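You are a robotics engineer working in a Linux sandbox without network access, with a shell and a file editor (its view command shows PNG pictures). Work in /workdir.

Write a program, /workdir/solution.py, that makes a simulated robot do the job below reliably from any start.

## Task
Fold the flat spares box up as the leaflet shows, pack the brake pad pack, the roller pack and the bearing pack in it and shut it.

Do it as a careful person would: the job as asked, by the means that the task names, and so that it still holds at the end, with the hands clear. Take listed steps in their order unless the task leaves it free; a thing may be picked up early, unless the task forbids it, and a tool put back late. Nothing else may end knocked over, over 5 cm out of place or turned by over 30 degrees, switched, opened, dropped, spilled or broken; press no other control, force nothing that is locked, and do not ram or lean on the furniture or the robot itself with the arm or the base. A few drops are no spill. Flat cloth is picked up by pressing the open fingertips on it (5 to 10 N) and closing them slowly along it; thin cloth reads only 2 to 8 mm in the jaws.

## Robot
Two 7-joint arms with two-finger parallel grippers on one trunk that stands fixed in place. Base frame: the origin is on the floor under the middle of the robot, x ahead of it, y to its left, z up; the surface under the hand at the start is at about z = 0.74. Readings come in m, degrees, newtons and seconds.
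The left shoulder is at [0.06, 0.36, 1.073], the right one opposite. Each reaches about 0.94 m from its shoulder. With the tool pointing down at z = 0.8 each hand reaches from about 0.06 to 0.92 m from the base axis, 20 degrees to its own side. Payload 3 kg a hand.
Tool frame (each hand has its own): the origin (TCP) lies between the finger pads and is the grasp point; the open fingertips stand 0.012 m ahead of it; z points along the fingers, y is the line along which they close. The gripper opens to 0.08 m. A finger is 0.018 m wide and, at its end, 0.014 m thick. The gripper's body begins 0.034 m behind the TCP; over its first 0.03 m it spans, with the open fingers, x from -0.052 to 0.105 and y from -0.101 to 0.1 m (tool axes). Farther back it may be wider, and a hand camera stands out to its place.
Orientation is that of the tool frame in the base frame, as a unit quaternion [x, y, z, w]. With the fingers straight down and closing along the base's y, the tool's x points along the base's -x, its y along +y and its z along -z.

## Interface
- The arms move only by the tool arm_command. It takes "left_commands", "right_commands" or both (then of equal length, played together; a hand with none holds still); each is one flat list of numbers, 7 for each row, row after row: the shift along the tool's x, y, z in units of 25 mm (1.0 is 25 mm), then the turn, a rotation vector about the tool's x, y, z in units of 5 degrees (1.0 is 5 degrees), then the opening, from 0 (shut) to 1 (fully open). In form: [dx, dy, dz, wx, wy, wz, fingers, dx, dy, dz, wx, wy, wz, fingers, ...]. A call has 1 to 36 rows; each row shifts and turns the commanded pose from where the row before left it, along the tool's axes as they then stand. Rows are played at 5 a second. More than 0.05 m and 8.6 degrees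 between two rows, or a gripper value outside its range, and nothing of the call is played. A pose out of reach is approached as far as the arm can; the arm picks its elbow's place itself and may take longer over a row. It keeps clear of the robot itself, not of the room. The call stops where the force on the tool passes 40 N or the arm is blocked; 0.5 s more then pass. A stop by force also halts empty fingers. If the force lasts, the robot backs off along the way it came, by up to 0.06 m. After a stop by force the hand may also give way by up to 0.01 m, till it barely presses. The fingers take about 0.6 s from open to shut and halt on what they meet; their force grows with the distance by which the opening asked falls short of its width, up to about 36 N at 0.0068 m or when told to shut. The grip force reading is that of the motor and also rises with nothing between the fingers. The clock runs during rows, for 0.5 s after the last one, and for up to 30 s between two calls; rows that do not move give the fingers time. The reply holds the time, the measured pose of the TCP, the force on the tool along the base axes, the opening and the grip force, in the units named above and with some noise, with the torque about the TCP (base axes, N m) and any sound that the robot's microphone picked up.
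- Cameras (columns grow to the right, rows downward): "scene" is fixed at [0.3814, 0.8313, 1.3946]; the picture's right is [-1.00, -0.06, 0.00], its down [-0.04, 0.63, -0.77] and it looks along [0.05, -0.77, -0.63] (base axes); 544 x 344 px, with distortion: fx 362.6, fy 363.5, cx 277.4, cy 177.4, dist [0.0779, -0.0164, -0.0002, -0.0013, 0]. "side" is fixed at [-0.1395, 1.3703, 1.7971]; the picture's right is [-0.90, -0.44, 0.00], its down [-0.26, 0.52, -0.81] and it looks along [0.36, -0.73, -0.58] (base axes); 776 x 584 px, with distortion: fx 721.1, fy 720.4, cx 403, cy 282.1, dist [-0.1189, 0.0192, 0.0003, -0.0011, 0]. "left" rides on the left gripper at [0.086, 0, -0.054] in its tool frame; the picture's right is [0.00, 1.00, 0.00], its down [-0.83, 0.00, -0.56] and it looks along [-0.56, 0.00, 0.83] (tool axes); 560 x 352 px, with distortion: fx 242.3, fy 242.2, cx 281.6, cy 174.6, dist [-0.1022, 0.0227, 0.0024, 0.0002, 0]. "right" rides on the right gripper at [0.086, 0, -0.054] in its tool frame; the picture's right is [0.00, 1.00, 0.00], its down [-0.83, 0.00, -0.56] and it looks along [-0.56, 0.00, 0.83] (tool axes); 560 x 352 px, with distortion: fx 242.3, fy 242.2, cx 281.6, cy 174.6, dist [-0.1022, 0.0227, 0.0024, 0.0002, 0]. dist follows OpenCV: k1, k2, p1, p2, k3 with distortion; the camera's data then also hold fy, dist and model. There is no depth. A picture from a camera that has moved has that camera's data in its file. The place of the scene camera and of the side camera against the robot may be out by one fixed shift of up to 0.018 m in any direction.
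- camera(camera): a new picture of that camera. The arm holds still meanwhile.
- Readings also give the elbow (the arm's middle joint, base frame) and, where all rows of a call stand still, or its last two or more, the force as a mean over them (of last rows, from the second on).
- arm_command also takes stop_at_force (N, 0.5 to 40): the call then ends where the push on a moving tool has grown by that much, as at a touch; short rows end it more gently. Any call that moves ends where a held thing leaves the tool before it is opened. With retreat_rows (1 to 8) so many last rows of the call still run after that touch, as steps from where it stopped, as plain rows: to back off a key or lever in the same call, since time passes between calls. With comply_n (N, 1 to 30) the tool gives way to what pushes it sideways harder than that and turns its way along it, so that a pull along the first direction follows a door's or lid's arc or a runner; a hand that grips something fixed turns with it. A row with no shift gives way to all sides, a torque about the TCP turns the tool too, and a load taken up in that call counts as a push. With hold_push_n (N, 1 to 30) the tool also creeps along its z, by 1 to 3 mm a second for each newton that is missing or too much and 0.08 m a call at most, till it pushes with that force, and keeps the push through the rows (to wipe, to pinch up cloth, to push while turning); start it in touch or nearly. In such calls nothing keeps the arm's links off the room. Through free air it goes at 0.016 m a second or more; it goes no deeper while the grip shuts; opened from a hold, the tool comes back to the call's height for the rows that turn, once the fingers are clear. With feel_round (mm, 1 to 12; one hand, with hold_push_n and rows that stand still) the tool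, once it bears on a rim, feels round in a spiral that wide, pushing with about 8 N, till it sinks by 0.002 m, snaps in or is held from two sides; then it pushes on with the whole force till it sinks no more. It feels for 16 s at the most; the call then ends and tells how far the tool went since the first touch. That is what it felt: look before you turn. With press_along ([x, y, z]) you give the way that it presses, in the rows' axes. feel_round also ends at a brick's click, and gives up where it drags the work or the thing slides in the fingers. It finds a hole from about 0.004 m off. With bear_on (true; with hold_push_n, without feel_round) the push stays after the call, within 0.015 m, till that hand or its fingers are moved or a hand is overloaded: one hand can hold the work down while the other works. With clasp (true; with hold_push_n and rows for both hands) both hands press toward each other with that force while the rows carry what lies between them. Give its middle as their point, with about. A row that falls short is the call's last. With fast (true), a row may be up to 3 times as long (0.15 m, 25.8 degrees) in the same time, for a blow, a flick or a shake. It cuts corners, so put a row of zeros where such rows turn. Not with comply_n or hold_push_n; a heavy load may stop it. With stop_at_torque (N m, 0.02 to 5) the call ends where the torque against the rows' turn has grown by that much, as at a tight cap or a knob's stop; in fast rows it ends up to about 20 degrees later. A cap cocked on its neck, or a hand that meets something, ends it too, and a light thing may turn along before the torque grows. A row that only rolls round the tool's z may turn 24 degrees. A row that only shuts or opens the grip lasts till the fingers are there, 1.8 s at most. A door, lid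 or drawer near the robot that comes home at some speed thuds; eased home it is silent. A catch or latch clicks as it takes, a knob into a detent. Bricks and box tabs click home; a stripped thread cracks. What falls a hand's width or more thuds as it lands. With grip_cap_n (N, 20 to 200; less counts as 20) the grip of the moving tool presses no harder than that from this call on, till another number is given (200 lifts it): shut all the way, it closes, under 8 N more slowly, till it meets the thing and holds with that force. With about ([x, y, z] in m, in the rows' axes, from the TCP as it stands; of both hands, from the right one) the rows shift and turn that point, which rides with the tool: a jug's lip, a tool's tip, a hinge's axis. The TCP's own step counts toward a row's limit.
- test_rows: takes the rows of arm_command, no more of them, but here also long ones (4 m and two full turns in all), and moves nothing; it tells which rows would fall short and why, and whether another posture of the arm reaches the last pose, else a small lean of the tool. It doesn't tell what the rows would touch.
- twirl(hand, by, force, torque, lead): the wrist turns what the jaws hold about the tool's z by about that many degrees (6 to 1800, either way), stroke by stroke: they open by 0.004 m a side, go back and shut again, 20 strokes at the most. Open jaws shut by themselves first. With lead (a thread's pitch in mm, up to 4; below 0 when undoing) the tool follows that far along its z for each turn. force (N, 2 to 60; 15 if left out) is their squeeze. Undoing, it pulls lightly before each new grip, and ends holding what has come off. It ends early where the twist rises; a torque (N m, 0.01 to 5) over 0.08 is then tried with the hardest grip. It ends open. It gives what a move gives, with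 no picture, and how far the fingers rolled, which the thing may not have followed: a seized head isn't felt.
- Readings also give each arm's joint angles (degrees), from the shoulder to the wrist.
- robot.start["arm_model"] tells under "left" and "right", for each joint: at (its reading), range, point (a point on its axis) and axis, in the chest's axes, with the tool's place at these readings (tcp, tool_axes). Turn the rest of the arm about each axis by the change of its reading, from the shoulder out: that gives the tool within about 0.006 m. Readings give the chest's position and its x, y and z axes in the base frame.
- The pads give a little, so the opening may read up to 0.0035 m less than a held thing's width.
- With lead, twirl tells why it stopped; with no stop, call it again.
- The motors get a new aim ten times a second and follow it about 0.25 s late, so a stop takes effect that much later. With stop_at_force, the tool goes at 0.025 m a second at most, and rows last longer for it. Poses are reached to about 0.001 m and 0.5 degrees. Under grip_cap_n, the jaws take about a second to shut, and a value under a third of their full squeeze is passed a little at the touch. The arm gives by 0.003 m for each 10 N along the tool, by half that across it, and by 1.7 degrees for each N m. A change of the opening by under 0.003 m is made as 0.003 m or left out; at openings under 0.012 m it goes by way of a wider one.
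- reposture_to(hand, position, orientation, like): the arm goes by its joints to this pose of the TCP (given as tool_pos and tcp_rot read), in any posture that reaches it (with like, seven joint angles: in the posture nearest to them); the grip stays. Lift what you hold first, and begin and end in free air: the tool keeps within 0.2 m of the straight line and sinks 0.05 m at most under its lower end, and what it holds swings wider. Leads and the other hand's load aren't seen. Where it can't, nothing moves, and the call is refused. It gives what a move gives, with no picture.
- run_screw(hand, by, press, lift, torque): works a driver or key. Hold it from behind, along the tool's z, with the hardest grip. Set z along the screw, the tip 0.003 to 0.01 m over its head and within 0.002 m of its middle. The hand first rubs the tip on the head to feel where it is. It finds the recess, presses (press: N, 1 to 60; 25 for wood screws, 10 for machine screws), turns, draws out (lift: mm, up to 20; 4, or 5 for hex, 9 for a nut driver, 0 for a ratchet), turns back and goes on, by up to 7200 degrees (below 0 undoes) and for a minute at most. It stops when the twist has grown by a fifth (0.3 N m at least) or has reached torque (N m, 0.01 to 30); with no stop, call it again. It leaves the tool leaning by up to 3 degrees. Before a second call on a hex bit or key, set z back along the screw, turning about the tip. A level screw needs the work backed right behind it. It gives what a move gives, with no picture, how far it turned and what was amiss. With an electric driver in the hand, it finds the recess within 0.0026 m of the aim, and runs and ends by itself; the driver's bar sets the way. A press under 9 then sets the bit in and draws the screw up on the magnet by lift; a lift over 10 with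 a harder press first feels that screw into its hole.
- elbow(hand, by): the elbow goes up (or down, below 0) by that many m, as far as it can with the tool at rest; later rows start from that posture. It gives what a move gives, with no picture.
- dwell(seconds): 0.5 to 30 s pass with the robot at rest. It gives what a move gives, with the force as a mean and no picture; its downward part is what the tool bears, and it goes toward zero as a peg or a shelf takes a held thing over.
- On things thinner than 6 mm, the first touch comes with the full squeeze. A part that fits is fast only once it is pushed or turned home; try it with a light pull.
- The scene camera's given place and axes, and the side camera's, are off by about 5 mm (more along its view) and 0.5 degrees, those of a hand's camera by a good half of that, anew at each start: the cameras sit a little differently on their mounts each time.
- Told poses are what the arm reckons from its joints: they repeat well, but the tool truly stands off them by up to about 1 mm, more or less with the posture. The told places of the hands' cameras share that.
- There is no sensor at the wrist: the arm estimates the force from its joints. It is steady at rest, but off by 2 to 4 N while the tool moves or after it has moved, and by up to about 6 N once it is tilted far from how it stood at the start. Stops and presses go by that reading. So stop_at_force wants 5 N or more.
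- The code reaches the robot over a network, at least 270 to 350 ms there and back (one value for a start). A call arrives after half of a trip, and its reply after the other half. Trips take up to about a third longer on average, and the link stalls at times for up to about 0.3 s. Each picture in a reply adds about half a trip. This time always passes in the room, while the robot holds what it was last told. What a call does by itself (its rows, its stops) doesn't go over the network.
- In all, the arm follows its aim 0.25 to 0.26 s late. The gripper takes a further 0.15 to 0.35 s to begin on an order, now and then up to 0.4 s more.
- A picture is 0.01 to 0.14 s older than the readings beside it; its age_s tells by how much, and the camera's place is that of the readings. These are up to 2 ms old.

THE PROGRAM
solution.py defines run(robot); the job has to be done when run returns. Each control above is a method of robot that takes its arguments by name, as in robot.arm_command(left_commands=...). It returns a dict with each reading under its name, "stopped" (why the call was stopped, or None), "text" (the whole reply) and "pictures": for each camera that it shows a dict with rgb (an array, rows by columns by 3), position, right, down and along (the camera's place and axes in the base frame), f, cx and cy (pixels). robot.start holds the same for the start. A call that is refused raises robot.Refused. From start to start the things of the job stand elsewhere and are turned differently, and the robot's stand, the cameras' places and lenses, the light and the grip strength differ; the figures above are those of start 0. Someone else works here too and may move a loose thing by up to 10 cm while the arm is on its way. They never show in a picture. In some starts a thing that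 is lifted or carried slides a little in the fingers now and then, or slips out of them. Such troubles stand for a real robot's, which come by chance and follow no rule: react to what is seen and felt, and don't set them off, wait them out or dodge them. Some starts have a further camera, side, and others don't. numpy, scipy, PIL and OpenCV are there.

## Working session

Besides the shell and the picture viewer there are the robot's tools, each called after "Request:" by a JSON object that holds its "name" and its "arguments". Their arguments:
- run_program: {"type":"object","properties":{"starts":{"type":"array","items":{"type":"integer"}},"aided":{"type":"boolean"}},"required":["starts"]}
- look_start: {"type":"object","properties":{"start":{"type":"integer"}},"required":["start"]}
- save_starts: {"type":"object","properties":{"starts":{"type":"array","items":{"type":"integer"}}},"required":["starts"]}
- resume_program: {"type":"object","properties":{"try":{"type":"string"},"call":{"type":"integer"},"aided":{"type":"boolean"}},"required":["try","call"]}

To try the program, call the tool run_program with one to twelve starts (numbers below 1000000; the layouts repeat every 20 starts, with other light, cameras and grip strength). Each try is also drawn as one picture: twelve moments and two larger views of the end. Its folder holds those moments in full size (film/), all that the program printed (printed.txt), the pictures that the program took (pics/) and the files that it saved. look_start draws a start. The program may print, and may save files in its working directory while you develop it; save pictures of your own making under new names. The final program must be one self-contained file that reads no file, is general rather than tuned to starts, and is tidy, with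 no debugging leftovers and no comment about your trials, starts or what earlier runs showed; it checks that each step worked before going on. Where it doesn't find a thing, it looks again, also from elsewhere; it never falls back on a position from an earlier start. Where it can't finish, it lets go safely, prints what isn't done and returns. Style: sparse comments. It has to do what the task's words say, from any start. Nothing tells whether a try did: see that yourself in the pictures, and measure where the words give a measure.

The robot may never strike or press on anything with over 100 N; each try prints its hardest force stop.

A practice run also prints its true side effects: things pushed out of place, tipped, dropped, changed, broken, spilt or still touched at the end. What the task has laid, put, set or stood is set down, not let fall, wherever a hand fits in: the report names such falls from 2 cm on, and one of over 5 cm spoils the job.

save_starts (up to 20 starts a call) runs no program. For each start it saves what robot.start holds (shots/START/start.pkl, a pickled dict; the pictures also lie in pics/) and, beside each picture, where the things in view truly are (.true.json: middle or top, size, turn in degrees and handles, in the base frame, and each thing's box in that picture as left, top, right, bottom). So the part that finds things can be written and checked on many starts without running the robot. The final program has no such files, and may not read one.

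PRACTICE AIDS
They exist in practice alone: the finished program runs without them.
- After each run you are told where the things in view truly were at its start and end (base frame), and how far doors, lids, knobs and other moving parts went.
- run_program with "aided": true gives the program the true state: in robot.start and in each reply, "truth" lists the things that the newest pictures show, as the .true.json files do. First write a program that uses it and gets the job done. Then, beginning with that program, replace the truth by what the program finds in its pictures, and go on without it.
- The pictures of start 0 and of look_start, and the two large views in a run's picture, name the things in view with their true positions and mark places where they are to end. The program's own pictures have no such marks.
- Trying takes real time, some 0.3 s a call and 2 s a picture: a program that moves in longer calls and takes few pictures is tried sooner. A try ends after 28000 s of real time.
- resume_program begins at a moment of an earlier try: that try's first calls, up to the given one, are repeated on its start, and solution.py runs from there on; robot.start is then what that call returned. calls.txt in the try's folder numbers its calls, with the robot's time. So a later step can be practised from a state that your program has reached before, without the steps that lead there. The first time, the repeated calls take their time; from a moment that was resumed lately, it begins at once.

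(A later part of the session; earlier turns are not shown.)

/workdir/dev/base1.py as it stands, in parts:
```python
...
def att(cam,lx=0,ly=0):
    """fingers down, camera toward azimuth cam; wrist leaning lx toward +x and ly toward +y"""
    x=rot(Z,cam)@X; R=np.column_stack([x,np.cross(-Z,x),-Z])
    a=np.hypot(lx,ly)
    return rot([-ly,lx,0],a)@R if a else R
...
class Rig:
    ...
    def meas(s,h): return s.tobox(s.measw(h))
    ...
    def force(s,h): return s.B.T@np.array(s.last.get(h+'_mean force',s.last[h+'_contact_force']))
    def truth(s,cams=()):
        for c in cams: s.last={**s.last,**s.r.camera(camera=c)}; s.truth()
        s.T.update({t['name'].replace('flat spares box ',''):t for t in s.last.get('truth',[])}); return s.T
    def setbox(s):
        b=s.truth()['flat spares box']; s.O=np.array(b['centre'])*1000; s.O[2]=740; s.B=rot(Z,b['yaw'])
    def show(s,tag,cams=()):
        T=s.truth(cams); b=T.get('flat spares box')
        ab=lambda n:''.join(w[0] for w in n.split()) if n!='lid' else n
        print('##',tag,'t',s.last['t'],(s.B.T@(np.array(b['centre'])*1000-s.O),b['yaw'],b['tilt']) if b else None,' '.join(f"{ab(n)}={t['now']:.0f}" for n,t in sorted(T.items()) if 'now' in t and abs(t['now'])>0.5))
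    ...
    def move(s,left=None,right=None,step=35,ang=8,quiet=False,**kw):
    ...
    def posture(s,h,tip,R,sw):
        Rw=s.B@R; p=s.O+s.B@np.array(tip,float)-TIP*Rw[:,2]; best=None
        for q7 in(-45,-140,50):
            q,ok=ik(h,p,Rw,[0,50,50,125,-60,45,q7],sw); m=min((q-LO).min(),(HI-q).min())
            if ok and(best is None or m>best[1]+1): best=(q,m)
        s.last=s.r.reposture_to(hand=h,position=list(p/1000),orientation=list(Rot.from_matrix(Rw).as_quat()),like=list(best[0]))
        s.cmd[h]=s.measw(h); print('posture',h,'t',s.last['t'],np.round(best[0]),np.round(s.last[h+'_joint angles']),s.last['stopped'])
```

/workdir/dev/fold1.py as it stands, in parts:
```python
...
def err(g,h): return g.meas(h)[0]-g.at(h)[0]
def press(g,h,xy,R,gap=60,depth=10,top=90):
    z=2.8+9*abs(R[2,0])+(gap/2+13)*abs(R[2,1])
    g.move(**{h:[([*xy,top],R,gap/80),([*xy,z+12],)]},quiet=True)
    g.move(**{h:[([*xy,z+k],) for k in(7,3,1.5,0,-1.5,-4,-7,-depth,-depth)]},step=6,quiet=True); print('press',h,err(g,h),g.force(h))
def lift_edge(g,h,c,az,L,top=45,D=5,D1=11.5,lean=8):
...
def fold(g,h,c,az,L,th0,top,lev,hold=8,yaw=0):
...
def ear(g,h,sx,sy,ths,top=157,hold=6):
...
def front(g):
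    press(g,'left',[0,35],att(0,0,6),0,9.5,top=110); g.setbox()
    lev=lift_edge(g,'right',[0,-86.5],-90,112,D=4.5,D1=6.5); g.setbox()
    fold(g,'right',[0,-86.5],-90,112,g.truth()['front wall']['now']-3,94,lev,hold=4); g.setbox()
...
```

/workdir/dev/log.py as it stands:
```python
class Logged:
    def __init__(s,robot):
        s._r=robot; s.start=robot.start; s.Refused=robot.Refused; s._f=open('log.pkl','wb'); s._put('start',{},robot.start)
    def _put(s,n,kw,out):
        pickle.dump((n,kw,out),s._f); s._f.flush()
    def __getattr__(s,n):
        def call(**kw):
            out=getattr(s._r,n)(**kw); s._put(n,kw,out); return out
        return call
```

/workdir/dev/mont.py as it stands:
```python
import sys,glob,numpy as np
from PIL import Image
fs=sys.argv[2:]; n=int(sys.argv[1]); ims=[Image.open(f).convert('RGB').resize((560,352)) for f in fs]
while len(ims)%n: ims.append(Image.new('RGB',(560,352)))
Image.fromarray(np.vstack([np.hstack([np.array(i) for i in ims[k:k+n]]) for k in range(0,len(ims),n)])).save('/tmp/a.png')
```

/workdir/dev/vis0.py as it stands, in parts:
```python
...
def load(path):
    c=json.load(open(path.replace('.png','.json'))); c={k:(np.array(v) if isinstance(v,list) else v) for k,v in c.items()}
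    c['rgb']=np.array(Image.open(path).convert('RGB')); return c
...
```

View /workdir/start0/pics/000_side.png

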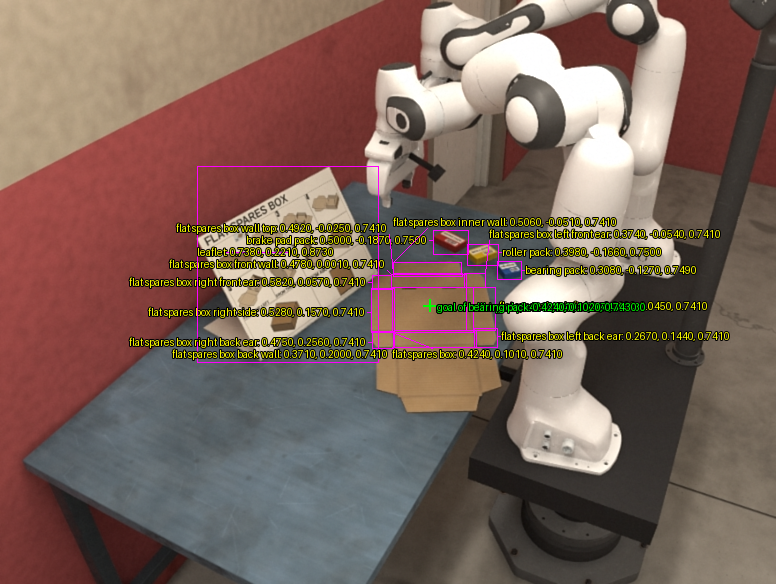

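```bash
cd /workdir; ls runs/032_start2 runs/032_start2/pics runs/032_start2/film; cat runs/032_start2/printed.txt; cat runs/031_start2/printed.txt; ls /tmp/*.py; ls pics
```

```text
runs/032_start2:
calls.txt
film
film.png
log.pkl
pics
printed.txt
solution.py

runs/032_start2/film:
00_224s.png
01_224s.png
02_236s.png
03_236s.png
04_236s.png
05_236s.png
06_249s.png
07_249s.png
08_249s.png
09_249s.png
10_251s.png
11_251s.png

runs/032_start2/pics:
104_left.json
104_left.png
105_right.json
105_right.png
106_side.json
106_side.png
111_right.json
111_right.png
## start t 226.4 (array([448., 112., 741.]), 0.0, 0) fw=48 iw=1 lbe=94 lfe=96 ls=80 rbe=95 rfe=93 rs=80 wt=7
[-0.3 -0.8  5.4] [-1.  -2.  20.4]
## ears down t 235.6 (array([0., 0., 1.]), 0.0, 0) fw=47 iw=1 lbe=94 lfe=96 ls=84 rbe=95 rfe=93 rs=80 wt=7
## flat t 246.5 (array([0., 0., 1.]), 0.0, 0) fw=92 iw=40 lbe=94 lfe=116 ls=84 rbe=96 rfe=103 rs=81 wt=44
[ 0.7 -1.6  1.8]
## 112 t 249.1 (array([0., 0., 1.]), 0.0, 0) fw=92 iw=69 lbe=95 lfe=105 ls=84 rbe=96 rfe=100 rs=82 wt=32
   >> stopped in row 6 (right hand): the force on the tool passed its limit at 42 N (the readings are from after the stop); the commanded pose is now the measured one []
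Traceback (most recent call last):
  File "solution.py", line 214, in run
    g.cmd['left']=(g.cmd['left'][0]-[0,0,7.8],g.cmd['left'][1]); roll(g)
                                                                 ~~~~^^^
  File "solution.py", line 208, in roll
    g.move(right=[hem(b,0,R) for b in range(117,171,4)]+[(None,)],step=5,quiet=True); g.show('170'); print(err(g,'right'),g.last['right_finger_gap'],g.last['right_grip_force'])
    ~~~~~~^^^^^^^^^^^^^^^^^^^^^^^^^^^^^^^^^^^^^^^^^^^^^^^^^^^^^^^^^^^^^^^^^^^^^^^^^^
  File "solution.py", line 102, in move
    if 'stop_at_force' not in kw: raise RuntimeError('stopped')
                                  ^^^^^^^^^^^^^^^^^^^^^^^^^^^^^
RuntimeError: stopped
## start t 226.4 (array([448., 112., 741.]), 0.0, 0) fw=48 iw=1 lbe=94 lfe=96 ls=80 rbe=95 rfe=93 rs=80 wt=7
press left [-2.2 -0.1  8.4] [-5.8 -0.7 28.4]
## flat t 246.5 (array([0., 0., 1.]), 0.0, 0) fw=94 iw=28 lbe=94 lfe=111 ls=80 rbe=95 rfe=111 rs=80 wt=51
[ 0.5 -0.5  3.1]
## 112 t 249.1 (array([0., 0., 1.]), 0.0, 0) fw=92 iw=46 lbe=94 lfe=111 ls=80 rbe=95 rfe=111 rs=84 wt=48
   >> stopped in row 4 (right hand): the force on the tool passed its limit at 49 N (the readings are from after the stop); the commanded pose is now the measured one []
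Traceback (most recent call last):
  File "solution.py", line 213, in run
    g.cmd['left']=(g.cmd['left'][0]-[0,0,7.8],g.cmd['left'][1]); roll(g)
                                                                 ~~~~^^^
  File "solution.py", line 207, in roll
    g.move(right=[hem(b,0,R) for b in range(117,171,4)]+[(None,)],step=5,quiet=True); g.show('170'); print(err(g,'right'),g.last['right_finger_gap'],g.last['right_grip_force'])
    ~~~~~~^^^^^^^^^^^^^^^^^^^^^^^^^^^^^^^^^^^^^^^^^^^^^^^^^^^^^^^^^^^^^^^^^^^^^^^^^^
  File "solution.py", line 102, in move
    if 'stop_at_force' not in kw: raise RuntimeError('stopped')
                                  ^^^^^^^^^^^^^^^^^^^^^^^^^^^^^
RuntimeError: stopped
/tmp/e.py
/tmp/p.py
/tmp/pry.py
/tmp/t.py
/tmp/top.py
```

```bash
cd /workdir; python3 dev/mont.py 2 runs/032_start2/pics/104_left.png runs/032_start2/pics/105_right.png runs/032_start2/pics/111_right.png runs/032_start2/film/11_251s.png; ls pics start0 start0/pics shots/2 shots/2/pics; cat shots/2/pics/000_scene.true.json | head -c 3000
```

```text
pics:

shots/2:
pics
start.pkl

shots/2/pics:
000_left.json
000_left.png
000_left.true.json
000_right.json
000_right.png
000_right.true.json
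000_scene.json
000_scene.png
000_scene.true.json
000_side.json
000_side.png
000_side.true.json

start0:
pics

start0/pics:
000_left.json
000_left.png
000_right.json
000_right.png
000_scene.json
000_scene.png
000_side.json
000_side.png
{"time_s": 0.0, "things": [{"name": "flat spares box", "centre": [0.449, 0.109, 0.741], "size": [0.183, 0.173, 0.003], "yaw": -1.0, "tilt": 0, "foot_top_z": [0.74, 0.743], "box": [242, 173, 337, 235]}, {"name": "brake pad pack", "centre": [0.438, -0.238, 0.75], "size": [0.08, 0.05, 0.021], "yaw": -107.0, "tilt": 0, "foot_top_z": [0.74, 0.761], "box": [341, 136, 370, 155]}, {"name": "flat spares box inside", "top": [0.449, 0.111, 0.743], "size": [0.156, 0.136], "yaw": -1.0}, {"name": "roller pack", "centre": [0.619, -0.097, 0.75], "size": [0.068, 0.046, 0.02], "yaw": -84.0, "tilt": 0, "foot_top_z": [0.74, 0.76], "box": [273, 137, 296, 155]}, {"name": "bearing pack", "centre": [0.553, -0.288, 0.749], "size": [0.048, 0.048, 0.019], "yaw": -136.0, "tilt": 0, "foot_top_z": [0.74, 0.759], "box": [324, 123, 342, 135]}, {"name": "leaflet", "centre": [0.822, 0.07, 0.873], "size": [0.42, 0.193, 0.265], "yaw": -86.0, "tilt": 0, "foot_top_z": [0.74, 1.005], "box": [111, 65, 264, 194]}, {"name": "flat spares box right side", "centre": [0.568, 0.108, 0.741], "moves": "turns", "axis": [-0.01, -1.0, 0.0], "pivot": [0.541, 0.108, 0.741], "now": 0.0, "shut_open": [90.0, 0.0], "box": [228, 167, 281, 203]}, {"name": "flat spares box right back ear", "centre": [0.569, 0.221, 0.741], "handles": [[0.564, 0.243, 0.741]], "moves": "turns", "axis": [1.0, -0.01, 0.0], "pivot": [0.569, 0.191, 0.741], "now": 0.0, "shut_open": [90.0, 0.0], "box": [215, 195, 242, 215]}, {"name": "flat spares box right front ear", "centre": [0.566, -0.004, 0.741], "handles": [[0.562, -0.027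, 0.741]], "moves": "turns", "axis": [-1.0, 0.01, 0.0], "pivot": [0.567, 0.025, 0.741], "now": -0.0, "shut_open": [90.0, 0.0], "box": [268, 160, 293, 173]}, {"name": "flat spares box right lid wing", "centre": [0.559, 0.333, 0.741], "handles": [[0.576, 0.345, 0.741]], "moves": "turns", "axis": [-0.01, -1.0, 0.0], "pivot": [0.539, 0.33, 0.741], "now": 0.0, "shut_open": [90.0, 0.0], "box": [172, 215, 226, 253]}, {"name": "flat spares box inner wall", "centre": [0.448, -0.063, 0.741], "handles": [[0.448, -0.081, 0.741]], "moves": "turns", "axis": [-1.0, 0.01, 0.0], "pivot": [0.448, -0.037, 0.741], "now": -0.0, "shut_open": [90.0, 0.0], "box": [295, 157, 354, 187]}, {"name": "flat spares box back wall", "centre": [0.451, 0.223, 0.741], "moves": "turns", "axis": [1.0, -0.01, 0.0], "pivot": [0.45, 0.196, 0.741], "now": -0.0, "shut_open": [90.0, 0.0], "box": [227, 203, 299, 249]}, {"name": "flat spares box wall top", "centre": [0.448, -0.034, 0.741], "moves": "turns", "axis": [-1.0, 0.01, 0.0], "pivot": [0.448, -0.03, 0.741], "now": -0.0, "shut_open": [90.0, 0.0], "box": [294, 164, 346, 188]}, {"name": "flat spares box front wall", "centre": [0.448, -0.004, 0.741], "moves": "turns", "axis": [-1.0, 0.01, 0.0], "pivot": [0.449, 0.023, 0.741], "now": -0.0, "shut_open": [90.0, 0.0], "box": [282, 164, 347, 199]}, {"name": "flat spares box lid", "centre": [0.452, 0.331, 0.741], "moves": "turns", "axis": [1.0, -0.01, 0.0],
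```

View /tmp/a.png

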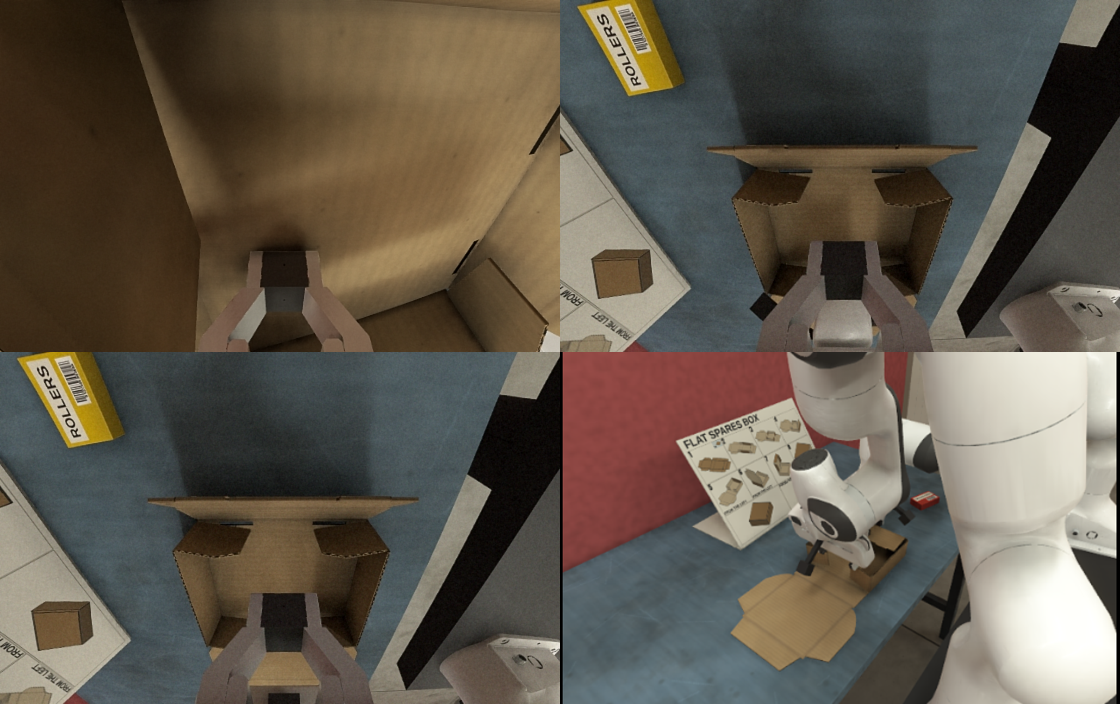

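```bash
cd /workdir; cat > /tmp/e.py <<'EOF'
def roll(g):
    R=att(-180); x=0
    g.move(left=[(g.meas('left')[0]+[0,0,10],),([0,60,110],),([0,150,110],att(90,0,10),1)],quiet=True); g.setbox()
    press(g,'left',[0,165],att(90,0,10),76,8); g.setbox()
    def at(y,z,gap,R=R): return np.array([x,y-gap/2,z]),R,gap/80
    def chain(th,back=0):
        s,k=np.sin(np.radians(th)),np.cos(np.radians(th))
        return at(-86.5-112*k-1.4*s-17.2-back,1.4+112*s-1.4*k-10,60)
    def hem(b,gap=60,R=R):
        d=lambda a:np.array([np.sin(np.radians(a)),np.cos(np.radians(a))])
        r=43 if b<90 else np.interp(b,[90,150,180],[31,38,41])
        y,z=np.array([-86.5,54.7])+6.7*d(b/2)+r*d(b)+1.4*d(b-90)
        y-=13.5 if b<90 else 0
        return at(y,z,gap or y+88.5,R)
    th=g.truth()['front wall']['now']+2
    p=chain(th,10); g.move(right=[(p[0]+Z*40,R,0.75),p],quiet=True)
    g.move(right=[chain(t) for t in np.linspace(th,88,8)]+[hem(b) for b in(22,35,50,65,80,90)],step=8,quiet=True); g.show('flat'); print(err(g,'right'))
    g.move(right=[hem(100,60,R),hem(112,60,R),hem(112,0,R),(None,),(None,)],step=5,quiet=True); g.show('112'); print(err(g,'right'),g.last['right_finger_gap'],g.last['right_grip_force'])
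    for b0 in(117,137,157):
        g.move(right=[hem(b,0,R) for b in range(b0,b0+17,4)]+[(None,)],step=5,quiet=True); g.show(str(b0+16)); print(err(g,'right'),g.last['right_finger_gap'],g.last['right_grip_force'])
    g.move(right=[([x,-83.2,13.5],R,0.1),(None,),(None,None,0),(None,),(None,),(None,)],quiet=True); g.show('shut'); print(err(g,'right'),g.last['right_finger_gap'],g.last['right_grip_force'])
    g.move(right=[(None,None,0.3),(None,),(None,),(None,)],quiet=True); g.show('open')
    g.move(right=[([x,-83.2,70],),([-30,-150,130],att(-90))],quiet=True); g.show('up',['left','right'])
def ears(g,top):
    g.move(left=[([60,150,130],att(90),0.6)],right=[([0,-175,130],att(-90))],quiet=True); g.show('look',['left','right'])
    press(g,'right',[0,-178],att(-90,0,-10),76,8); g.setbox(); T=g.truth()
    ear(g,'left',1,1,T['right side']['now'],top); g.setbox(); ear(g,'left',-1,1,T['left side']['now'],top); g.setbox()
    g.move(right=[([0,-178,15],),([0,-160,110],att(-90),0.6)],quiet=True)
    press(g,'left',[0,165],att(90,0,10),76,8); g.setbox()
    ear(g,'right',1,-1,T['right side']['now'],top); g.setbox(); ear(g,'right',-1,-1,T['left side']['now'],top); g.setbox()
    g.move(left=[([0,165,15],),([0,150,130],att(90))],right=[([0,-150,130],)],quiet=True); g.setbox()
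def sides(g,top):
    g.posture('left',[150,40,200],att(0,0,0),55); g.move(right=[([-60,-150,200],att(-90),0.75)],quiet=True); g.posture('right',[-60,-60,200],att(-165,-10,0),40)
    press(g,'right',[-45,-35],att(-165,-15,0)); g.setbox()
    lev=lift_edge(g,'left',[91.5,25],0,53.5); g.setbox(); fold(g,'left',[91.5,25],0,53.5,g.truth()['right side']['now']-4,top,lev)
    g.move(right=[([-45,-35,15],),([-150,-25,90],att(180),0)],quiet=True); g.setbox()
    press(g,'left',[45,35],att(0,14,0)); g.setbox()
    lev=lift_edge(g,'right',[-91.5,-25],180,53.5); g.setbox(); fold(g,'right',[-91.5,-25],180,53.5,g.truth()['left side']['now']-4,top,lev,yaw=15)
    g.move(left=[([45,35,15],),([60,35,130],)],quiet=True); g.setbox()
def run(robot):
    g=Rig(Logged(robot)); g.show('start',['left','right','side']); g.setbox()
    sides(g,152); ears(g,138); front(g); roll(g)
EOF
cat dev/base1.py dev/log.py dev/fold1.py /tmp/e.py > solution.py
```

```text
(no output)
```

Request:
{"name": "run_program", "arguments": {"starts": [2], "aided": true}}

```text
start 2: the program crashed; ended at 25 s after 11 calls; force stops 1, the hardest at 40 N; side effects: spares box is still touched; picture: runs/033_start2/film.png
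truly, at the start (base frame, m): flat spares box middle [0.449, 0.109, 0.741], turned -1.0 degrees; brake pad pack middle [0.438, -0.238, 0.75], turned -107.0 degrees; flat spares box inside top [0.449, 0.111, 0.743], turned -1.0 degrees; roller pack middle [0.619, -0.097, 0.75], turned -84.0 degrees; bearing pack middle [0.553, -0.288, 0.749], turned -136.0 degrees; leaflet middle [0.822, 0.07, 0.873], turned -86.0 degrees; flat spares box right side middle [0.568, 0.108, 0.741], turned to 0.0 degrees (shut 90.0, open 0.0); flat spares box right back ear middle [0.569, 0.221, 0.741], turned to 0.0 degrees (shut 90.0, open 0.0); flat spares box right front ear middle [0.566, -0.004, 0.741], turned to -0.0 degrees (shut 90.0, open 0.0); flat spares box right lid wing middle [0.559, 0.333, 0.741], turned to 0.0 degrees (shut 90.0, open 0.0); flat spares box inner wall middle [0.448, -0.063, 0.741], turned to -0.0 degrees (shut 90.0, open 0.0); flat spares box back wall middle [0.451, 0.223, 0.741], turned to -0.0 degrees (shut 90.0, open 0.0); flat spares box wall top middle [0.448, -0.034, 0.741], turned to -0.0 degrees (shut 90.0, open 0.0); flat spares box front wall middle [0.448, -0.004, 0.741], turned to -0.0 degrees (shut 90.0, open 0.0); flat spares box lid middle [0.452, 0.331, 0.741], turned to 0.0 degrees (shut 90.0, open 0.0); flat spares box left front ear middle [0.33, -0.002, 0.741], turned to -0.0 degrees (shut 90.0, open 0.0)
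truly, at the end (base frame, m): flat spares box middle [0.446, 0.111, 0.741], turned -1.0 degrees; brake pad pack middle [0.438, -0.238, 0.75], turned -107.0 degrees; flat spares box inside top [0.446, 0.113, 0.743], turned -1.0 degrees; roller pack middle [0.619, -0.097, 0.75], turned -84.0 degrees; bearing pack middle [0.553, -0.288, 0.749], turned -136.0 degrees; flat spares box right side middle [0.564, 0.11, 0.741], turned to -0.0 degrees (shut 90.0, open 0.0); flat spares box left side middle [0.328, 0.112, 0.742], turned to 0.1 degrees (shut 90.0, open 0.0); flat spares box front wall middle [0.445, -0.002, 0.742], turned to 0.0 degrees (shut 90.0, open 0.0); flat spares box right back ear middle [0.565, 0.223, 0.742], turned to 0.0 degrees (shut 90.0, open 0.0); flat spares box left front ear middle [0.327, 0.0, 0.742], turned to 0.0 degrees (shut 90.0, open 0.0); flat spares box wall top middle [0.445, -0.032, 0.742], turned to -0.0 degrees (shut 90.0, open 0.0); flat spares box right front ear middle [0.563, -0.002, 0.742], turned to 0.0 degrees (shut 90.0, open 0.0); flat spares box inner wall middle [0.444, -0.061, 0.742], turned to -0.0 degrees (shut 90.0, open 0.0); flat spares box back wall middle [0.447, 0.225, 0.741], turned to 0.0 degrees (shut 90.0, open 0.0); flat spares box left back ear middle [0.329, 0.225, 0.742], turned to 0.0 degrees (shut 90.0, open 0.0); flat spares box right lid wing middle [0.556, 0.335, 0.742], turned to -0.0 degrees (shut 90.0, open 0.0)
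truly, parts that move: flat spares box right side turns from 90 (shut) to 0 (open) degrees: 0 at the start, 0 to 0 on the way, -0 at the end; flat spares box right back ear turns from 90 (shut) to 0 (open) degrees: 0 at the start, 0 to 0 on the way, 0 at the end; flat spares box right front ear turns from 90 (shut) to 0 (open) degrees: -0 at the start, -0 to -0 on the way, 0 at the end; flat spares box right lid wing turns from 90 (shut) to 0 (open) degrees: 0 at the start, 0 to 0 on the way, -0 at the end; flat spares box inner wall turns from 90 (shut) to 0 (open) degrees: -0 at the start, -0 to -0 on the way, -0 at the end; flat spares box back wall turns from 90 (shut) to 0 (open) degrees: -0 at the start, -0 to 0.1 on the way, 0 at the end; flat spares box wall top turns from 90 (shut) to 0 (open) degrees: -0 at the start, -0 to -0 on the way, -0 at the end; flat spares box front wall turns from 90 (shut) to 0 (open) degrees: -0 at the start, -0 to -0 on the way, 0 at the end
## start t 0.0 (array([449., 109., 741.]), -1.0, 0) 
posture left t 5.7 [ -49.   55.   83.  115.  -59.   70. -123.] [ -48.   52.   82.  115.  -57.   69. -124.] None
posture right t 12.9 [-29.  39.  87. 131. -60.  58.  80.] [-29.  36.  86. 131. -58.  56.  78.] None
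press right [0.  0.2 8.4] [ 2.  -3.5 18.8]
   >> stopped in row 10 (right hand): the force on the tool passed its limit at 40 N (the readings are from after the stop); the commanded pose is now the measured one []
Traceback (most recent call last):
  File "solution.py", line 253, in run
    sides(g,152); ears(g,138); front(g); roll(g)
    ~~~~~^^^^^^^
  File "solution.py", line 246, in sides
    lev=lift_edge(g,'left',[91.5,25],0,53.5); g.setbox(); fold(g,'left',[91.5,25],0,53.5,g.truth()['right side']['now']-4,top,lev)
  File "solution.py", line 137, in lift_edge
    g.move(**{h:[at(L+8,lev-0.5),at(L,lev-0.5),at(L-D,lev-1.2),(None,)]},step=2,quiet=True); e0=err(g,h); F0=g.force(h)
    ~~~~~~^^^^^^^^^^^^^^^^^^^^^^^^^^^^^^^^^^^^^^^^^^^^^^^^^^^^^^^^^^^^^^^^^^^^^^^^^^^^^^^^^
  File "solution.py", line 102, in move
    if 'stop_at_force' not in kw: raise RuntimeError('stopped')
                                  ^^^^^^^^^^^^^^^^^^^^^^^^^^^^^
RuntimeError: stopped
```

```bash
cd /workdir; cat > dev/rd.py <<'EOF'
import pickle,sys,numpy as np
def read(run):
    out=[]; f=open(f'/workdir/runs/{run}/log.pkl','rb')
    while True:
        try: out.append(pickle.load(f))
        except EOFError: return out
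EOF
python3 - <<'EOF'
import sys; sys.path.insert(0,'dev')
from rd import *
L=read('033_start2')
for n,kw,o in L[6:]:
    print(n,o['t'],o.get('stopped'))
    for h in('left','right'):
        print('  ',h,o.get(h+'_tool_pos'),o.get(h+'_contact_force'),o.get(h+'_mean force'),o.get(h+'_torque'))
print(L[-1][2]['text'])
EOF
cat /tmp/pry.py; cat runs/033_start2/calls.txt
```

```text
reposture_to 12.9 None
   left [0.5998, 0.1465, 0.9518] [1.4, 0.1, -0.9] None [0.05, 0.14, 0.03]
   right [0.386, 0.0505, 0.9519] [0.6, 0.3, -1.1] None [-0.11, 0.02, -0.02]
arm_command 15.1 None
   left [0.5997, 0.1466, 0.9519] [0.2, 0.0, 0.3] None [0.05, 0.09, 0.08]
   right [0.4001, 0.0746, 0.7714] [0.1, 1.1, -0.1] None [-0.28, -0.07, -0.07]
arm_command 17.8 None
   left [0.5996, 0.1464, 0.952] [0.4, -0.4, 0.3] None [0.1, 0.12, 0.07]
   right [0.4004, 0.0748, 0.7579] [1.9, -3.5, 18.8] None [0.54, 0.26, -0.1]
arm_command 20.4 None
   left [0.6085, 0.1297, 0.7567] [-0.2, -1.3, 1.1] None [0.09, -0.19, 0.2]
   right [0.4004, 0.075, 0.7578] [1.9, -5.4, 21.2] None [0.55, 0.34, -0.02]
arm_command 22.5 None
   left [0.6088, 0.1301, 0.7538] [-0.5, 0.7, 6.3] None [0.21, -0.05, 0.21]
   right [0.4004, 0.0751, 0.7578] [2.3, -5.3, 21.2] None [0.55, 0.35, 0.0]
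arm_command 25.3 stopped in row 10 (right hand): the force on the tool passed its limit at 40 N (the readings are from after the stop); the commanded pose is now the measured one
   left [0.5997, 0.1317, 0.7538] [-0.3, -0.8, -1.6] None [0.04, -0.18, 0.06]
   right [0.3992, 0.0763, 0.7581] [1.6, -1.7, 1.5] None [0.1, 0.16, -0.07]
t: 25.3
left_tool_pos: [0.5997, 0.1317, 0.7538]
left_tcp_rot: [0.997, -0.009, 0.071, 0.004]
left_contact_force: [-0.3, -0.8, -1.6]
left_torque: [0.04, -0.18, 0.06]
left_finger_gap: 0.0
left_grip_force: 22.9
left_joint angles: [-34.5, 62.9, 57.4, 114.8, -84.1, 47.9, -108.0]
left_elbow: [0.348, 0.4741, 1.1771]
right_tool_pos: [0.3992, 0.0763, 0.7581]
right_tcp_rot: [-0.123, 0.985, -0.001, 0.124]
right_contact_force: [1.6, -1.7, 1.5]
right_torque: [0.1, 0.16, -0.07]
right_finger_gap: 0.0598
right_grip_force: 0.2
right_joint angles: [-1.0, 51.9, 51.7, 122.2, -87.7, 44.2, 98.1]
right_elbow: [0.341, -0.3001, 1.228]
left joints allow a turn about the tool's z of: [100.0, -230.0]
chest position: [-0.0001, 0.0002, 1.073]
chest axes: [[1.0, 0.0001, 0.0], [-0.0001, 1.0, -0.0002], [0.0, 0.0002, 1.0]]
stops so far: 1, the hardest at 40 N
stopped in row 10 (right hand): the force on the tool passed its limit at 40 N (the readings are from after the stop); the commanded pose is now the measured one
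def pry(g,h,name,c,o,L,cam,al=25,d=3.,sq=4.2,tops=(22,),F=22,lev=None):
    c=np.array([*c,0.]); o=np.array([*o,0.]); gap=L+d; W=gap/2+5
    R0=att(cam,*(-(rot(Z,cam)@X)[:2]*al)); ax=np.cross(o,Z)
    A=lambda phi:rot(ax,phi)@R0
    def tips(pose,W=W):
        p,R=pose; y=R[:,1]*np.sign(R[:,1]@o); q=p-8.5*R[:,0]*np.sign(al)
        return (q+W*y)[2],(q-W*y)[2]
    def pose(s,zo,zi):
        phi=np.degrees(np.arcsin((zo-zi)/2/W)); R=A(phi); p=c+o*s
        return p+Z*(zo-tips((p,R))[0]),R
    s=L+4-gap/2
    g.move(**{h:[(c+o*s+[0,0,45],A(0),gap/80),pose(s,8,6)]},quiet=True)
    if lev is None:
        g.move(**{h:[(None,)]*4},hold_push_n=8,quiet=True); Li=tips(g.meas(h))[1]
        g.move(**{h:[pose(s,Li-1,Li+5),(None,)]},quiet=True)
        g.move(**{h:[(None,)]*4},hold_push_n=8,quiet=True); Lo=tips(g.meas(h))[0]
    else: Lo,Li=lev
    g.move(**{h:[pose(s,Lo+0.3,Li+3),pose(s-6,Lo+0.3,Li+3)]},step=2,quiet=True); n=np.array(tips(g.meas(h)))-[Lo,Li]
    s-=6
    p,R=pose(s,Lo-0.264*F-0.1,Li-0.336*F)
    g.move(**{h:[(p,R),(None,),(None,None,(gap-sq)/80),(None,),(None,),(None,)]},step=3,quiet=True)
    def rep(tag):
        gp=g.last[h+'_finger_gap']*1000; b=g.truth()['flat spares box']
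        print(name,tag,'gap %.1f'%(gp-gap+sq),'F',g.force(h),'pred %.1f'%np.degrees(np.arcsin((tips(g.meas(h),gp/2)[0]-Lo)/L)),'now',g.truth()[name]['now'],'s %.1f'%((g.meas(h)[0]-c)@o),'box %.0f'%(g.B.T@(np.array(b['centre'])*1000-g.O)@o))
    rep('pinch')
    piv=p-o*W-8.5*R[:,0]*np.sign(al)+Z*0.3*F
    def roll(phi):
        Q=rot(ax,phi); return (piv+Q@(p+Z*0.3*F-piv)-Z*0.3*F,Q@R)
    for a,b in zip((0,*tops),tops):
        g.move(**{h:[roll(f) for f in np.linspace(a,b,int((b-a)/2.4)+2)[1:]]},quiet=True); rep(b)
        if g.truth()[name]['now']<b/2: break
    g.move(**{h:[(g.at(h)[0]+[0,0,8]+o*2,None,min(1,(gap+14)/80)),(None,),(None,),(g.at(h)[0]+[0,0,40]+o*5,A(0))]},quiet=True); g.show('released'); g.setbox()
    return Lo,Li
1 0.2 s camera
2 0.7 s camera
3 1.1 s camera
4 5.7 s reposture_to
5 8.9 s arm_command
6 12.9 s reposture_to
7 15.1 s arm_command
8 17.8 s arm_command
9 20.4 s arm_command
10 22.5 s arm_command
11 25.3 s arm_command
```

```bash
cd /workdir; sed -i 's/at(L-D,lev-1.2),(None,)\]},step=2,/at(L-D,lev-1.2),(None,)]},step=1.3,/' dev/fold1.py; cat dev/base1.py dev/log.py dev/fold1.py /tmp/e.py > solution.py
```

```text
(no output)
```

Request:
{"name": "run_program", "arguments": {"starts": [2], "aided": true}}

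```text
start 2: the program crashed; ended at 258 s after 80 calls; force stops 1, the hardest at 40 N; side effects: spares box front is still touched; spares box inner is still touched; spares box lid is still touched; picture: runs/034_start2/film.png
truly, at the start (base frame, m): flat spares box middle [0.449, 0.109, 0.741], turned -1.0 degrees; brake pad pack middle [0.438, -0.238, 0.75], turned -107.0 degrees; flat spares box inside top [0.449, 0.111, 0.743], turned -1.0 degrees; roller pack middle [0.619, -0.097, 0.75], turned -84.0 degrees; bearing pack middle [0.553, -0.288, 0.749], turned -136.0 degrees; leaflet middle [0.822, 0.07, 0.873], turned -86.0 degrees; flat spares box right side middle [0.568, 0.108, 0.741], turned to 0.0 degrees (shut 90.0, open 0.0); flat spares box right back ear middle [0.569, 0.221, 0.741], turned to 0.0 degrees (shut 90.0, open 0.0); flat spares box right front ear middle [0.566, -0.004, 0.741], turned to -0.0 degrees (shut 90.0, open 0.0); flat spares box right lid wing middle [0.559, 0.333, 0.741], turned to 0.0 degrees (shut 90.0, open 0.0); flat spares box inner wall middle [0.448, -0.063, 0.741], turned to -0.0 degrees (shut 90.0, open 0.0); flat spares box back wall middle [0.451, 0.223, 0.741], turned to -0.0 degrees (shut 90.0, open 0.0); flat spares box wall top middle [0.448, -0.034, 0.741], turned to -0.0 degrees (shut 90.0, open 0.0); flat spares box front wall middle [0.448, -0.004, 0.741], turned to -0.0 degrees (shut 90.0, open 0.0); flat spares box lid middle [0.452, 0.331, 0.741], turned to 0.0 degrees (shut 90.0, open 0.0); flat spares box left front ear middle [0.33, -0.002, 0.741], turned to -0.0 degrees (shut 90.0, open 0.0)
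truly, at the end (base frame, m): flat spares box middle [0.447, 0.146, 0.772], turned 0.0 degrees; brake pad pack middle [0.438, -0.238, 0.75], turned -107.0 degrees; flat spares box inside top [0.447, 0.148, 0.773], turned 0.0 degrees; roller pack middle [0.619, -0.097, 0.75], turned -84.0 degrees; bearing pack middle [0.553, -0.288, 0.749], turned -136.0 degrees; flat spares box front wall middle [0.447, 0.068, 0.82], turned to 89.1 degrees (shut 90.0, open 0.0); flat spares box inner wall middle [0.447, 0.084, 0.823], turned to 112.6 degrees (shut 90.0, open 0.0); flat spares box wall top middle [0.447, 0.078, 0.847], turned to 45.4 degrees (shut 90.0, open 0.0); flat spares box lid middle [0.447, 0.364, 0.742], turned to 9.5 degrees (shut 90.0, open 0.0); flat spares box left front ear middle [0.384, 0.072, 0.82], turned to 89.5 degrees (shut 90.0, open 0.0); flat spares box right front ear middle [0.51, 0.072, 0.82], turned to 89.5 degrees (shut 90.0, open 0.0); flat spares box back wall middle [0.447, 0.256, 0.746], turned to 5.0 degrees (shut 90.0, open 0.0); flat spares box right back ear middle [0.51, 0.238, 0.777], turned to 80.8 degrees (shut 90.0, open 0.0); flat spares box left back ear middle [0.383, 0.238, 0.777], turned to 81.1 degrees (shut 90.0, open 0.0); flat spares box right lid wing middle [0.555, 0.367, 0.742], turned to 0.6 degrees (shut 90.0, open 0.0); flat spares box left lid wing middle [0.339, 0.367, 0.742], turned to 1.4 degrees (shut 90.0, open 0.0)
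truly, parts that move: flat spares box right side turns from 90 (shut) to 0 (open) degrees: 0 at the start, 0 to 148.3 on the way, 87 at the end; flat spares box right back ear turns from 90 (shut) to 0 (open) degrees: 0 at the start, -34.3 to 141.6 on the way, 80.8 at the end; flat spares box right front ear turns from 90 (shut) to 0 (open) degrees: -0 at the start, -34.3 to 139.1 on the way, 89.5 at the end; flat spares box right lid wing turns from 90 (shut) to 0 (open) degrees: 0 at the start, 0 to 0.6 on the way, 0.6 at the end; flat spares box inner wall turns from 90 (shut) to 0 (open) degrees: -0 at the start, -0.5 to 121.5 on the way, 112.6 at the end; flat spares box back wall turns from 90 (shut) to 0 (open) degrees: -0 at the start, -1.3 to 5 on the way, 5 at the end; flat spares box wall top turns from 90 (shut) to 0 (open) degrees: -0 at the start, -0.2 to 57.8 on the way, 45.4 at the end; flat spares box front wall turns from 90 (shut) to 0 (open) degrees: -0 at the start, -1.5 to 91.6 on the way, 89.1 at the end
w=1 lbe=82 lfe=82 ls=80 rbe=82 rfe=82 rs=82
press left [ 0.  -0.6  8.7] [-5.8  1.2 27. ]
lift right lev 0.2 3.4315062576500854 1.1098201891687722 [ -2.6 -10.5   3.5] end 1.2
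## top t 205.9 (array([1., 0., 1.]), 0.0, 0) fw=29 iw=14 lbe=82 lfe=82 ls=80 rbe=82 rfe=82 rs=82 wt=20
## set t 208.7 (array([1., 0., 1.]), 0.0, 0) fw=8 lbe=82 lfe=82 ls=80 rbe=82 rfe=82 rs=82 wt=4
## top t 214.7 (array([0., 0., 1.]), 0.0, 0) fw=54 iw=9 lbe=82 lfe=82 ls=80 rbe=82 rfe=82 rs=82 wt=15
[0. 0. 0.] [ 0.9 -1.8  0. ]
## set t 220.6 (array([0., 0., 1.]), 0.0, 0) fw=54 iw=9 lbe=82 lfe=82 ls=80 rbe=82 rfe=82 rs=82 wt=15
press left [-0.6 -0.4  8. ] [-5.1 -0.4 28.2]
## flat t 241.7 (array([1., 1., 1.]), 0.0, 0) fw=92 iw=39 lbe=82 lfe=100 ls=80 rbe=81 rfe=99 rs=82 wt=46
[-0.  -0.2  1.8]
## 112 t 244.4 (array([1., 1., 1.]), 0.0, 0) fw=91 iw=69 lbe=82 lfe=94 ls=83 rbe=81 rfe=94 rs=83 wt=42
[0.4 0.9 1.2] 0.0393 0.2
## 133 t 246.4 (array([1., 1., 1.]), 0.0, 0) fw=91 iw=89 lbe=82 lfe=93 ls=84 rbe=81 rfe=93 rs=84 wt=37
[0.6 2.2 4.5] 0.0369 4.6
## 153 t 248.5 (array([1., 1., 1.]), 0.0, 0) fw=90 iw=104 lbe=82 lfe=92 ls=85 rbe=81 rfe=92 rs=85 wt=37
[0.8 2.6 8.1] 0.0294 11.4
## 173 t 251.0 (array([1., 1., 1.]), 0.0, 0) fw=90 iw=114 lbe=82 lfe=90 ls=87 rbe=81 rfe=90 rs=87 wt=52
[0.9 1.4 7.7] 0.0164 10.8
## shut t 253.0 (array([1., 1., 2.]), 0.0, 0) bw=-1 fw=90 iw=122 lbe=82 lfe=90 ls=87 rbe=81 rfe=90 rs=87 wt=58
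[1.1 0.4 1.5] 0.0088 31.8
## open t 255.9 (array([1., 1., 2.]), 0.0, 0) bw=-1 fw=90 iw=117 lbe=82 lfe=90 ls=87 rbe=81 rfe=90 rs=87 wt=51
   >> stopped in row 4 (left hand): the force on the tool passed its limit at 40 N (the readings are from after the stop); the commanded pose is now the measured one []
Traceback (most recent call last):
  File "solution.py", line 253, in run
    sides(g,152); ears(g,138); front(g); roll(g)
                                         ~~~~^^^
  File "solution.py", line 234, in roll
    g.move(right=[([x,-83.2,70],),([-30,-150,130],att(-90))],quiet=True); g.show('up',['left','right'])
    ~~~~~~^^^^^^^^^^^^^^^^^^^^^^^^^^^^^^^^^^^^^^^^^^^^^^^^^^^^^^^^^^^^^^
  File "solution.py", line 102, in move
    if 'stop_at_force' not in kw: raise RuntimeError('stopped')
                                  ^^^^^^^^^^^^^^^^^^^^^^^^^^^^^
RuntimeError: stopped
```

```bash
cd /workdir; head -c 4500 runs/034_start2/printed.txt | cut -c1-170; tail -25 runs/034_start2/calls.txt; python3 - <<'EOF'
import sys; sys.path.insert(0,'dev')
from rd import *
L=read('034_start2')
for n,kw,o in L[-5:]:
    print(n,o['t'],[l for l in o['text'].split('\n') if l.split(':')[0] not in o])
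EOF
```

```text
## start t 0.0 (array([449., 109., 741.]), -1.0, 0) 
posture left t 5.7 [ -49.   55.   83.  115.  -59.   70. -123.] [ -48.   52.   82.  115.  -57.   69. -124.] None
posture right t 12.9 [-29.  39.  87. 131. -60.  58.  80.] [-29.  36.  86. 131. -58.  56.  78.] None
press right [0.  0.2 8.4] [ 2.  -3.5 18.8]
lift left lev 0.7 3.393275934644066 1.2105110389370566 [11.3 -1.   1.9] end 6.5
## top t 29.9 (array([-7.1,  2.9,  1. ]), 0.0, 0) rs=39
## set t 32.0 (array([-6.1,  2.9,  1. ]), 0.0, 0) rs=14
## top t 38.8 (array([0., 1., 1.]), 0.0, 0) rbe=-19 rfe=-19 rs=144
[ 2.9 -1.   7.1] [ 8.   1.1 11.8]
## set t 50.2 (array([0., 1., 1.]), 0.0, 0) rbe=-16 rfe=-16 rs=88
press left [-0.3 -1.2 10.2] [-8.1  6.8 27.5]
lift right lev 0.2 4.011705503469216 1.4070459417195025 [-6.8 -1.3  2.6] end 6.8
## top t 68.1 (array([ 5., -1.,  1.]), 0.0, 0) ls=35 rbe=-16 rfe=-16 rs=88
## set t 70.2 (array([ 5., -1.,  1.]), 0.0, 0) ls=12 rbe=-16 rfe=-16 rs=88
## top t 77.0 (array([0., 0., 1.]), 0.0, 0) lbe=-20 lfe=-20 ls=145 rbe=-16 rfe=-16 rs=88
[-4.2  0.   5.7] [-9.6 -3.  12.2]
## set t 88.4 (array([0., 0., 1.]), 0.0, 0) lbe=-16 lfe=-16 ls=88 rbe=-16 rfe=-16 rs=88
## look t 93.5 (array([0., 0., 2.]), 0.0, 0) lbe=-16 lfe=-16 ls=88 rbe=-16 rfe=-16 rs=88
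press right [ 0.5 -0.1  7.8] [-1.  -5.7 20.2]
## swung t 105.3 (array([0., 0., 2.]), 0.0, 0) lbe=-16 lfe=-16 ls=88 rbe=131 rfe=-16 rs=89
## pinched -0.4 t 114.6 (array([0., 0., 2.]), 0.0, 0) lbe=-16 lfe=-16 ls=88 rbe=139 rfe=-16 rs=89
## ear t 118.1 (array([0., 0., 2.]), 0.0, 0) lbe=-16 lfe=-16 ls=88 rbe=82 rfe=-16 rs=83
## swung t 126.3 (array([0., 0., 2.]), 0.0, 0) lbe=131 lfe=-16 ls=89 rbe=82 rfe=-16 rs=83
## pinched -0.1 t 135.1 (array([0., 0., 2.]), 0.0, 0) lbe=139 lfe=-16 ls=88 rbe=82 rfe=-16 rs=83
## ear t 138.6 (array([0., 0., 2.]), 0.0, 0) lbe=82 lfe=-16 ls=82 rbe=82 rfe=-16 rs=83
press left [-0.3 -1.3  8. ] [-5.7 -1.8 29. ]
## swung t 152.0 (array([0., 0., 1.]), 0.0, 0) fw=1 lbe=82 lfe=-16 ls=82 rbe=82 rfe=132 rs=89
## pinched 0.7 t 161.4 (array([0., 0., 1.]), 0.0, 0) fw=1 lbe=82 lfe=-16 ls=82 rbe=82 rfe=139 rs=84
## ear t 165.0 (array([0., 0., 2.]), 0.0, 0) fw=1 lbe=82 lfe=-16 ls=82 rbe=82 rfe=82 rs=82
## swung t 172.6 (array([0., 0., 2.]), 0.0, 0) fw=1 lbe=82 lfe=133 ls=88 rbe=82 rfe=82 rs=82
## pinched -0.1 t 181.4 (array([0., 0., 2.]), 0.0, 0) fw=1 lbe=82 lfe=139 ls=83 rbe=82 rfe=82 rs=82
## ear t 185.6 (array([0., 0., 2.]), 0.0, 0) fw=1 lbe=82 lfe=82 ls=80 rbe=82 rfe=82 rs=82
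press left [ 0.  -0.6  8.7] [-5.8  1.2 27. ]
lift right lev 0.2 3.4315062576500854 1.1098201891687722 [ -2.6 -10.5   3.5] end 1.2
## top t 205.9 (array([1., 0., 1.]), 0.0, 0) fw=29 iw=14 lbe=82 lfe=82 ls=80 rbe=82 rfe=82 rs=82 wt=20
## set t 208.7 (array([1., 0., 1.]), 0.0, 0) fw=8 lbe=82 lfe=82 ls=80 rbe=82 rfe=82 rs=82 wt=4
## top t 214.7 (array([0., 0., 1.]), 0.0, 0) fw=54 iw=9 lbe=82 lfe=82 ls=80 rbe=82 rfe=82 rs=82 wt=15
[0. 0. 0.] [ 0.9 -1.8  0. ]
## set t 220.6 (array([0., 0., 1.]), 0.0, 0) fw=54 iw=9 lbe=82 lfe=82 ls=80 rbe=82 rfe=82 rs=82 wt=15
press left [-0.6 -0.4  8. ] [-5.1 -0.4 28.2]
## flat t 241.7 (array([1., 1., 1.]), 0.0, 0) fw=92 iw=39 lbe=82 lfe=100 ls=80 rbe=81 rfe=99 rs=82 wt=46
[-0.  -0.2  1.8]
## 112 t 244.4 (array([1., 1., 1.]), 0.0, 0) fw=91 iw=69 lbe=82 lfe=94 ls=83 rbe=81 rfe=94 rs=83 wt=42
[0.4 0.9 1.2] 0.0393 0.2
## 133 t 246.4 (array([1., 1., 1.]), 0.0, 0) fw=91 iw=89 lbe=82 lfe=93 ls=84 rbe=81 rfe=93 rs=84 wt=37
[0.6 2.2 4.5] 0.0369 4.6
## 153 t 248.5 (array([1., 1., 1.]), 0.0, 0) fw=90 iw=104 lbe=82 lfe=92 ls=85 rbe=81 rfe=92 rs=85 wt=37
[0.8 2.6 8.1] 0.0294 11.4
## 173 t 251.0 (array([1., 1., 1.]), 0.0, 0) fw=90 iw=114 lbe=82 lfe=90 ls=87 rbe=81 rfe=90 rs=87 wt=52
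[0.9 1.4 7.7] 0.0164 10.8
## shut t 253.0 (array([1., 1., 2.]), 0.0, 0) bw=-1 fw=90 iw=122 lbe=82 lfe=90 ls=87 rbe=81 rfe=90 rs=87 wt=58
[1.1 0.4 1.5] 0.0088 31.8
## open t 255.9 (array([1., 1., 2.]), 0.0, 0) bw=-1 fw=90 iw=117 lbe=82 lfe=90 ls=87 rbe=81 rfe=90 rs=87 wt=51
   >> stopped in row 4 (left hand): the force on the tool passed its limit at 40 N (the readings are from after the stop); the commanded pose is now the measured one []
Traceback (most recent call last):
  File "solution.py", line 253, in run
    sides(g,152); ears(g,138); front(g); roll(g)
                                         ~~~~^^
56 185.6 s arm_command
57 187.6 s arm_command
58 191.4 s arm_command
59 194.0 s arm_command
60 196.4 s arm_command
61 198.4 s arm_command
62 202.1 s arm_command
63 205.9 s arm_command
64 208.7 s arm_command
65 214.7 s arm_command
66 219.5 s dwell
67 220.6 s arm_command
68 224.6 s arm_command
69 226.4 s arm_command
70 229.0 s arm_command
71 232.6 s arm_command
72 240.7 s arm_command
73 241.7 s arm_command
74 244.4 s arm_command
75 246.4 s arm_command
76 248.5 s arm_command
77 251.0 s arm_command
78 253.0 s arm_command
79 255.9 s arm_command
80 257.5 s arm_command
arm_command 248.5 []
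arm_command 251.0 []
arm_command 253.0 []
arm_command 255.9 []
arm_command 257.5 []
```

```bash
cd /workdir; cp /tmp/e.py dev/fold2.py; python3 - <<'EOF'
s=open('/workdir/dev/fold2.py').read()
s=s[:s.index('def run(robot)')]
open('/workdir/dev/fold2.py','w').write(s)
EOF
cat > /tmp/e.py <<'EOF'
def run(robot):
    g=Rig(Logged(robot)); g.show('start',['left','right','side']); g.setbox()
    g.cmd['left']=(g.cmd['left'][0]-[0,0,7.8],g.cmd['left'][1]); g.g['right']=0; R=att(-180); x=0
    print(g.meas('right')[0])
    def st(t): g.show(t); print(err(g,'right'),g.force('right'),g.last['right_finger_gap'],g.last['right_grip_force'])
    g.move(right=[(None,None,0.2),(None,),(None,),(None,None,11.5/80),(None,),(None,)],quiet=True); st('loose')
    for z in(10,7,4.5):
        g.move(right=[([x,-83.2,z],R),(None,)],step=1.2,quiet=True); st(z)
    g.move(right=[(None,None,0),(None,),(None,),(None,)],quiet=True); st('shut')
    g.move(right=[(None,None,0.3),(None,),(None,),(None,)],quiet=True); st('open')
    g.move(right=[([x,-83.2,12],),(None,)],quiet=True); st('raised')
    g.move(right=[(None,None,0.6),(None,),(None,),(None,)],quiet=True); st('open')
    g.show('up',['left','right'])
EOF
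cat dev/base1.py dev/log.py dev/fold1.py dev/fold2.py /tmp/e.py > solution.py
```

```text
(no output)
```

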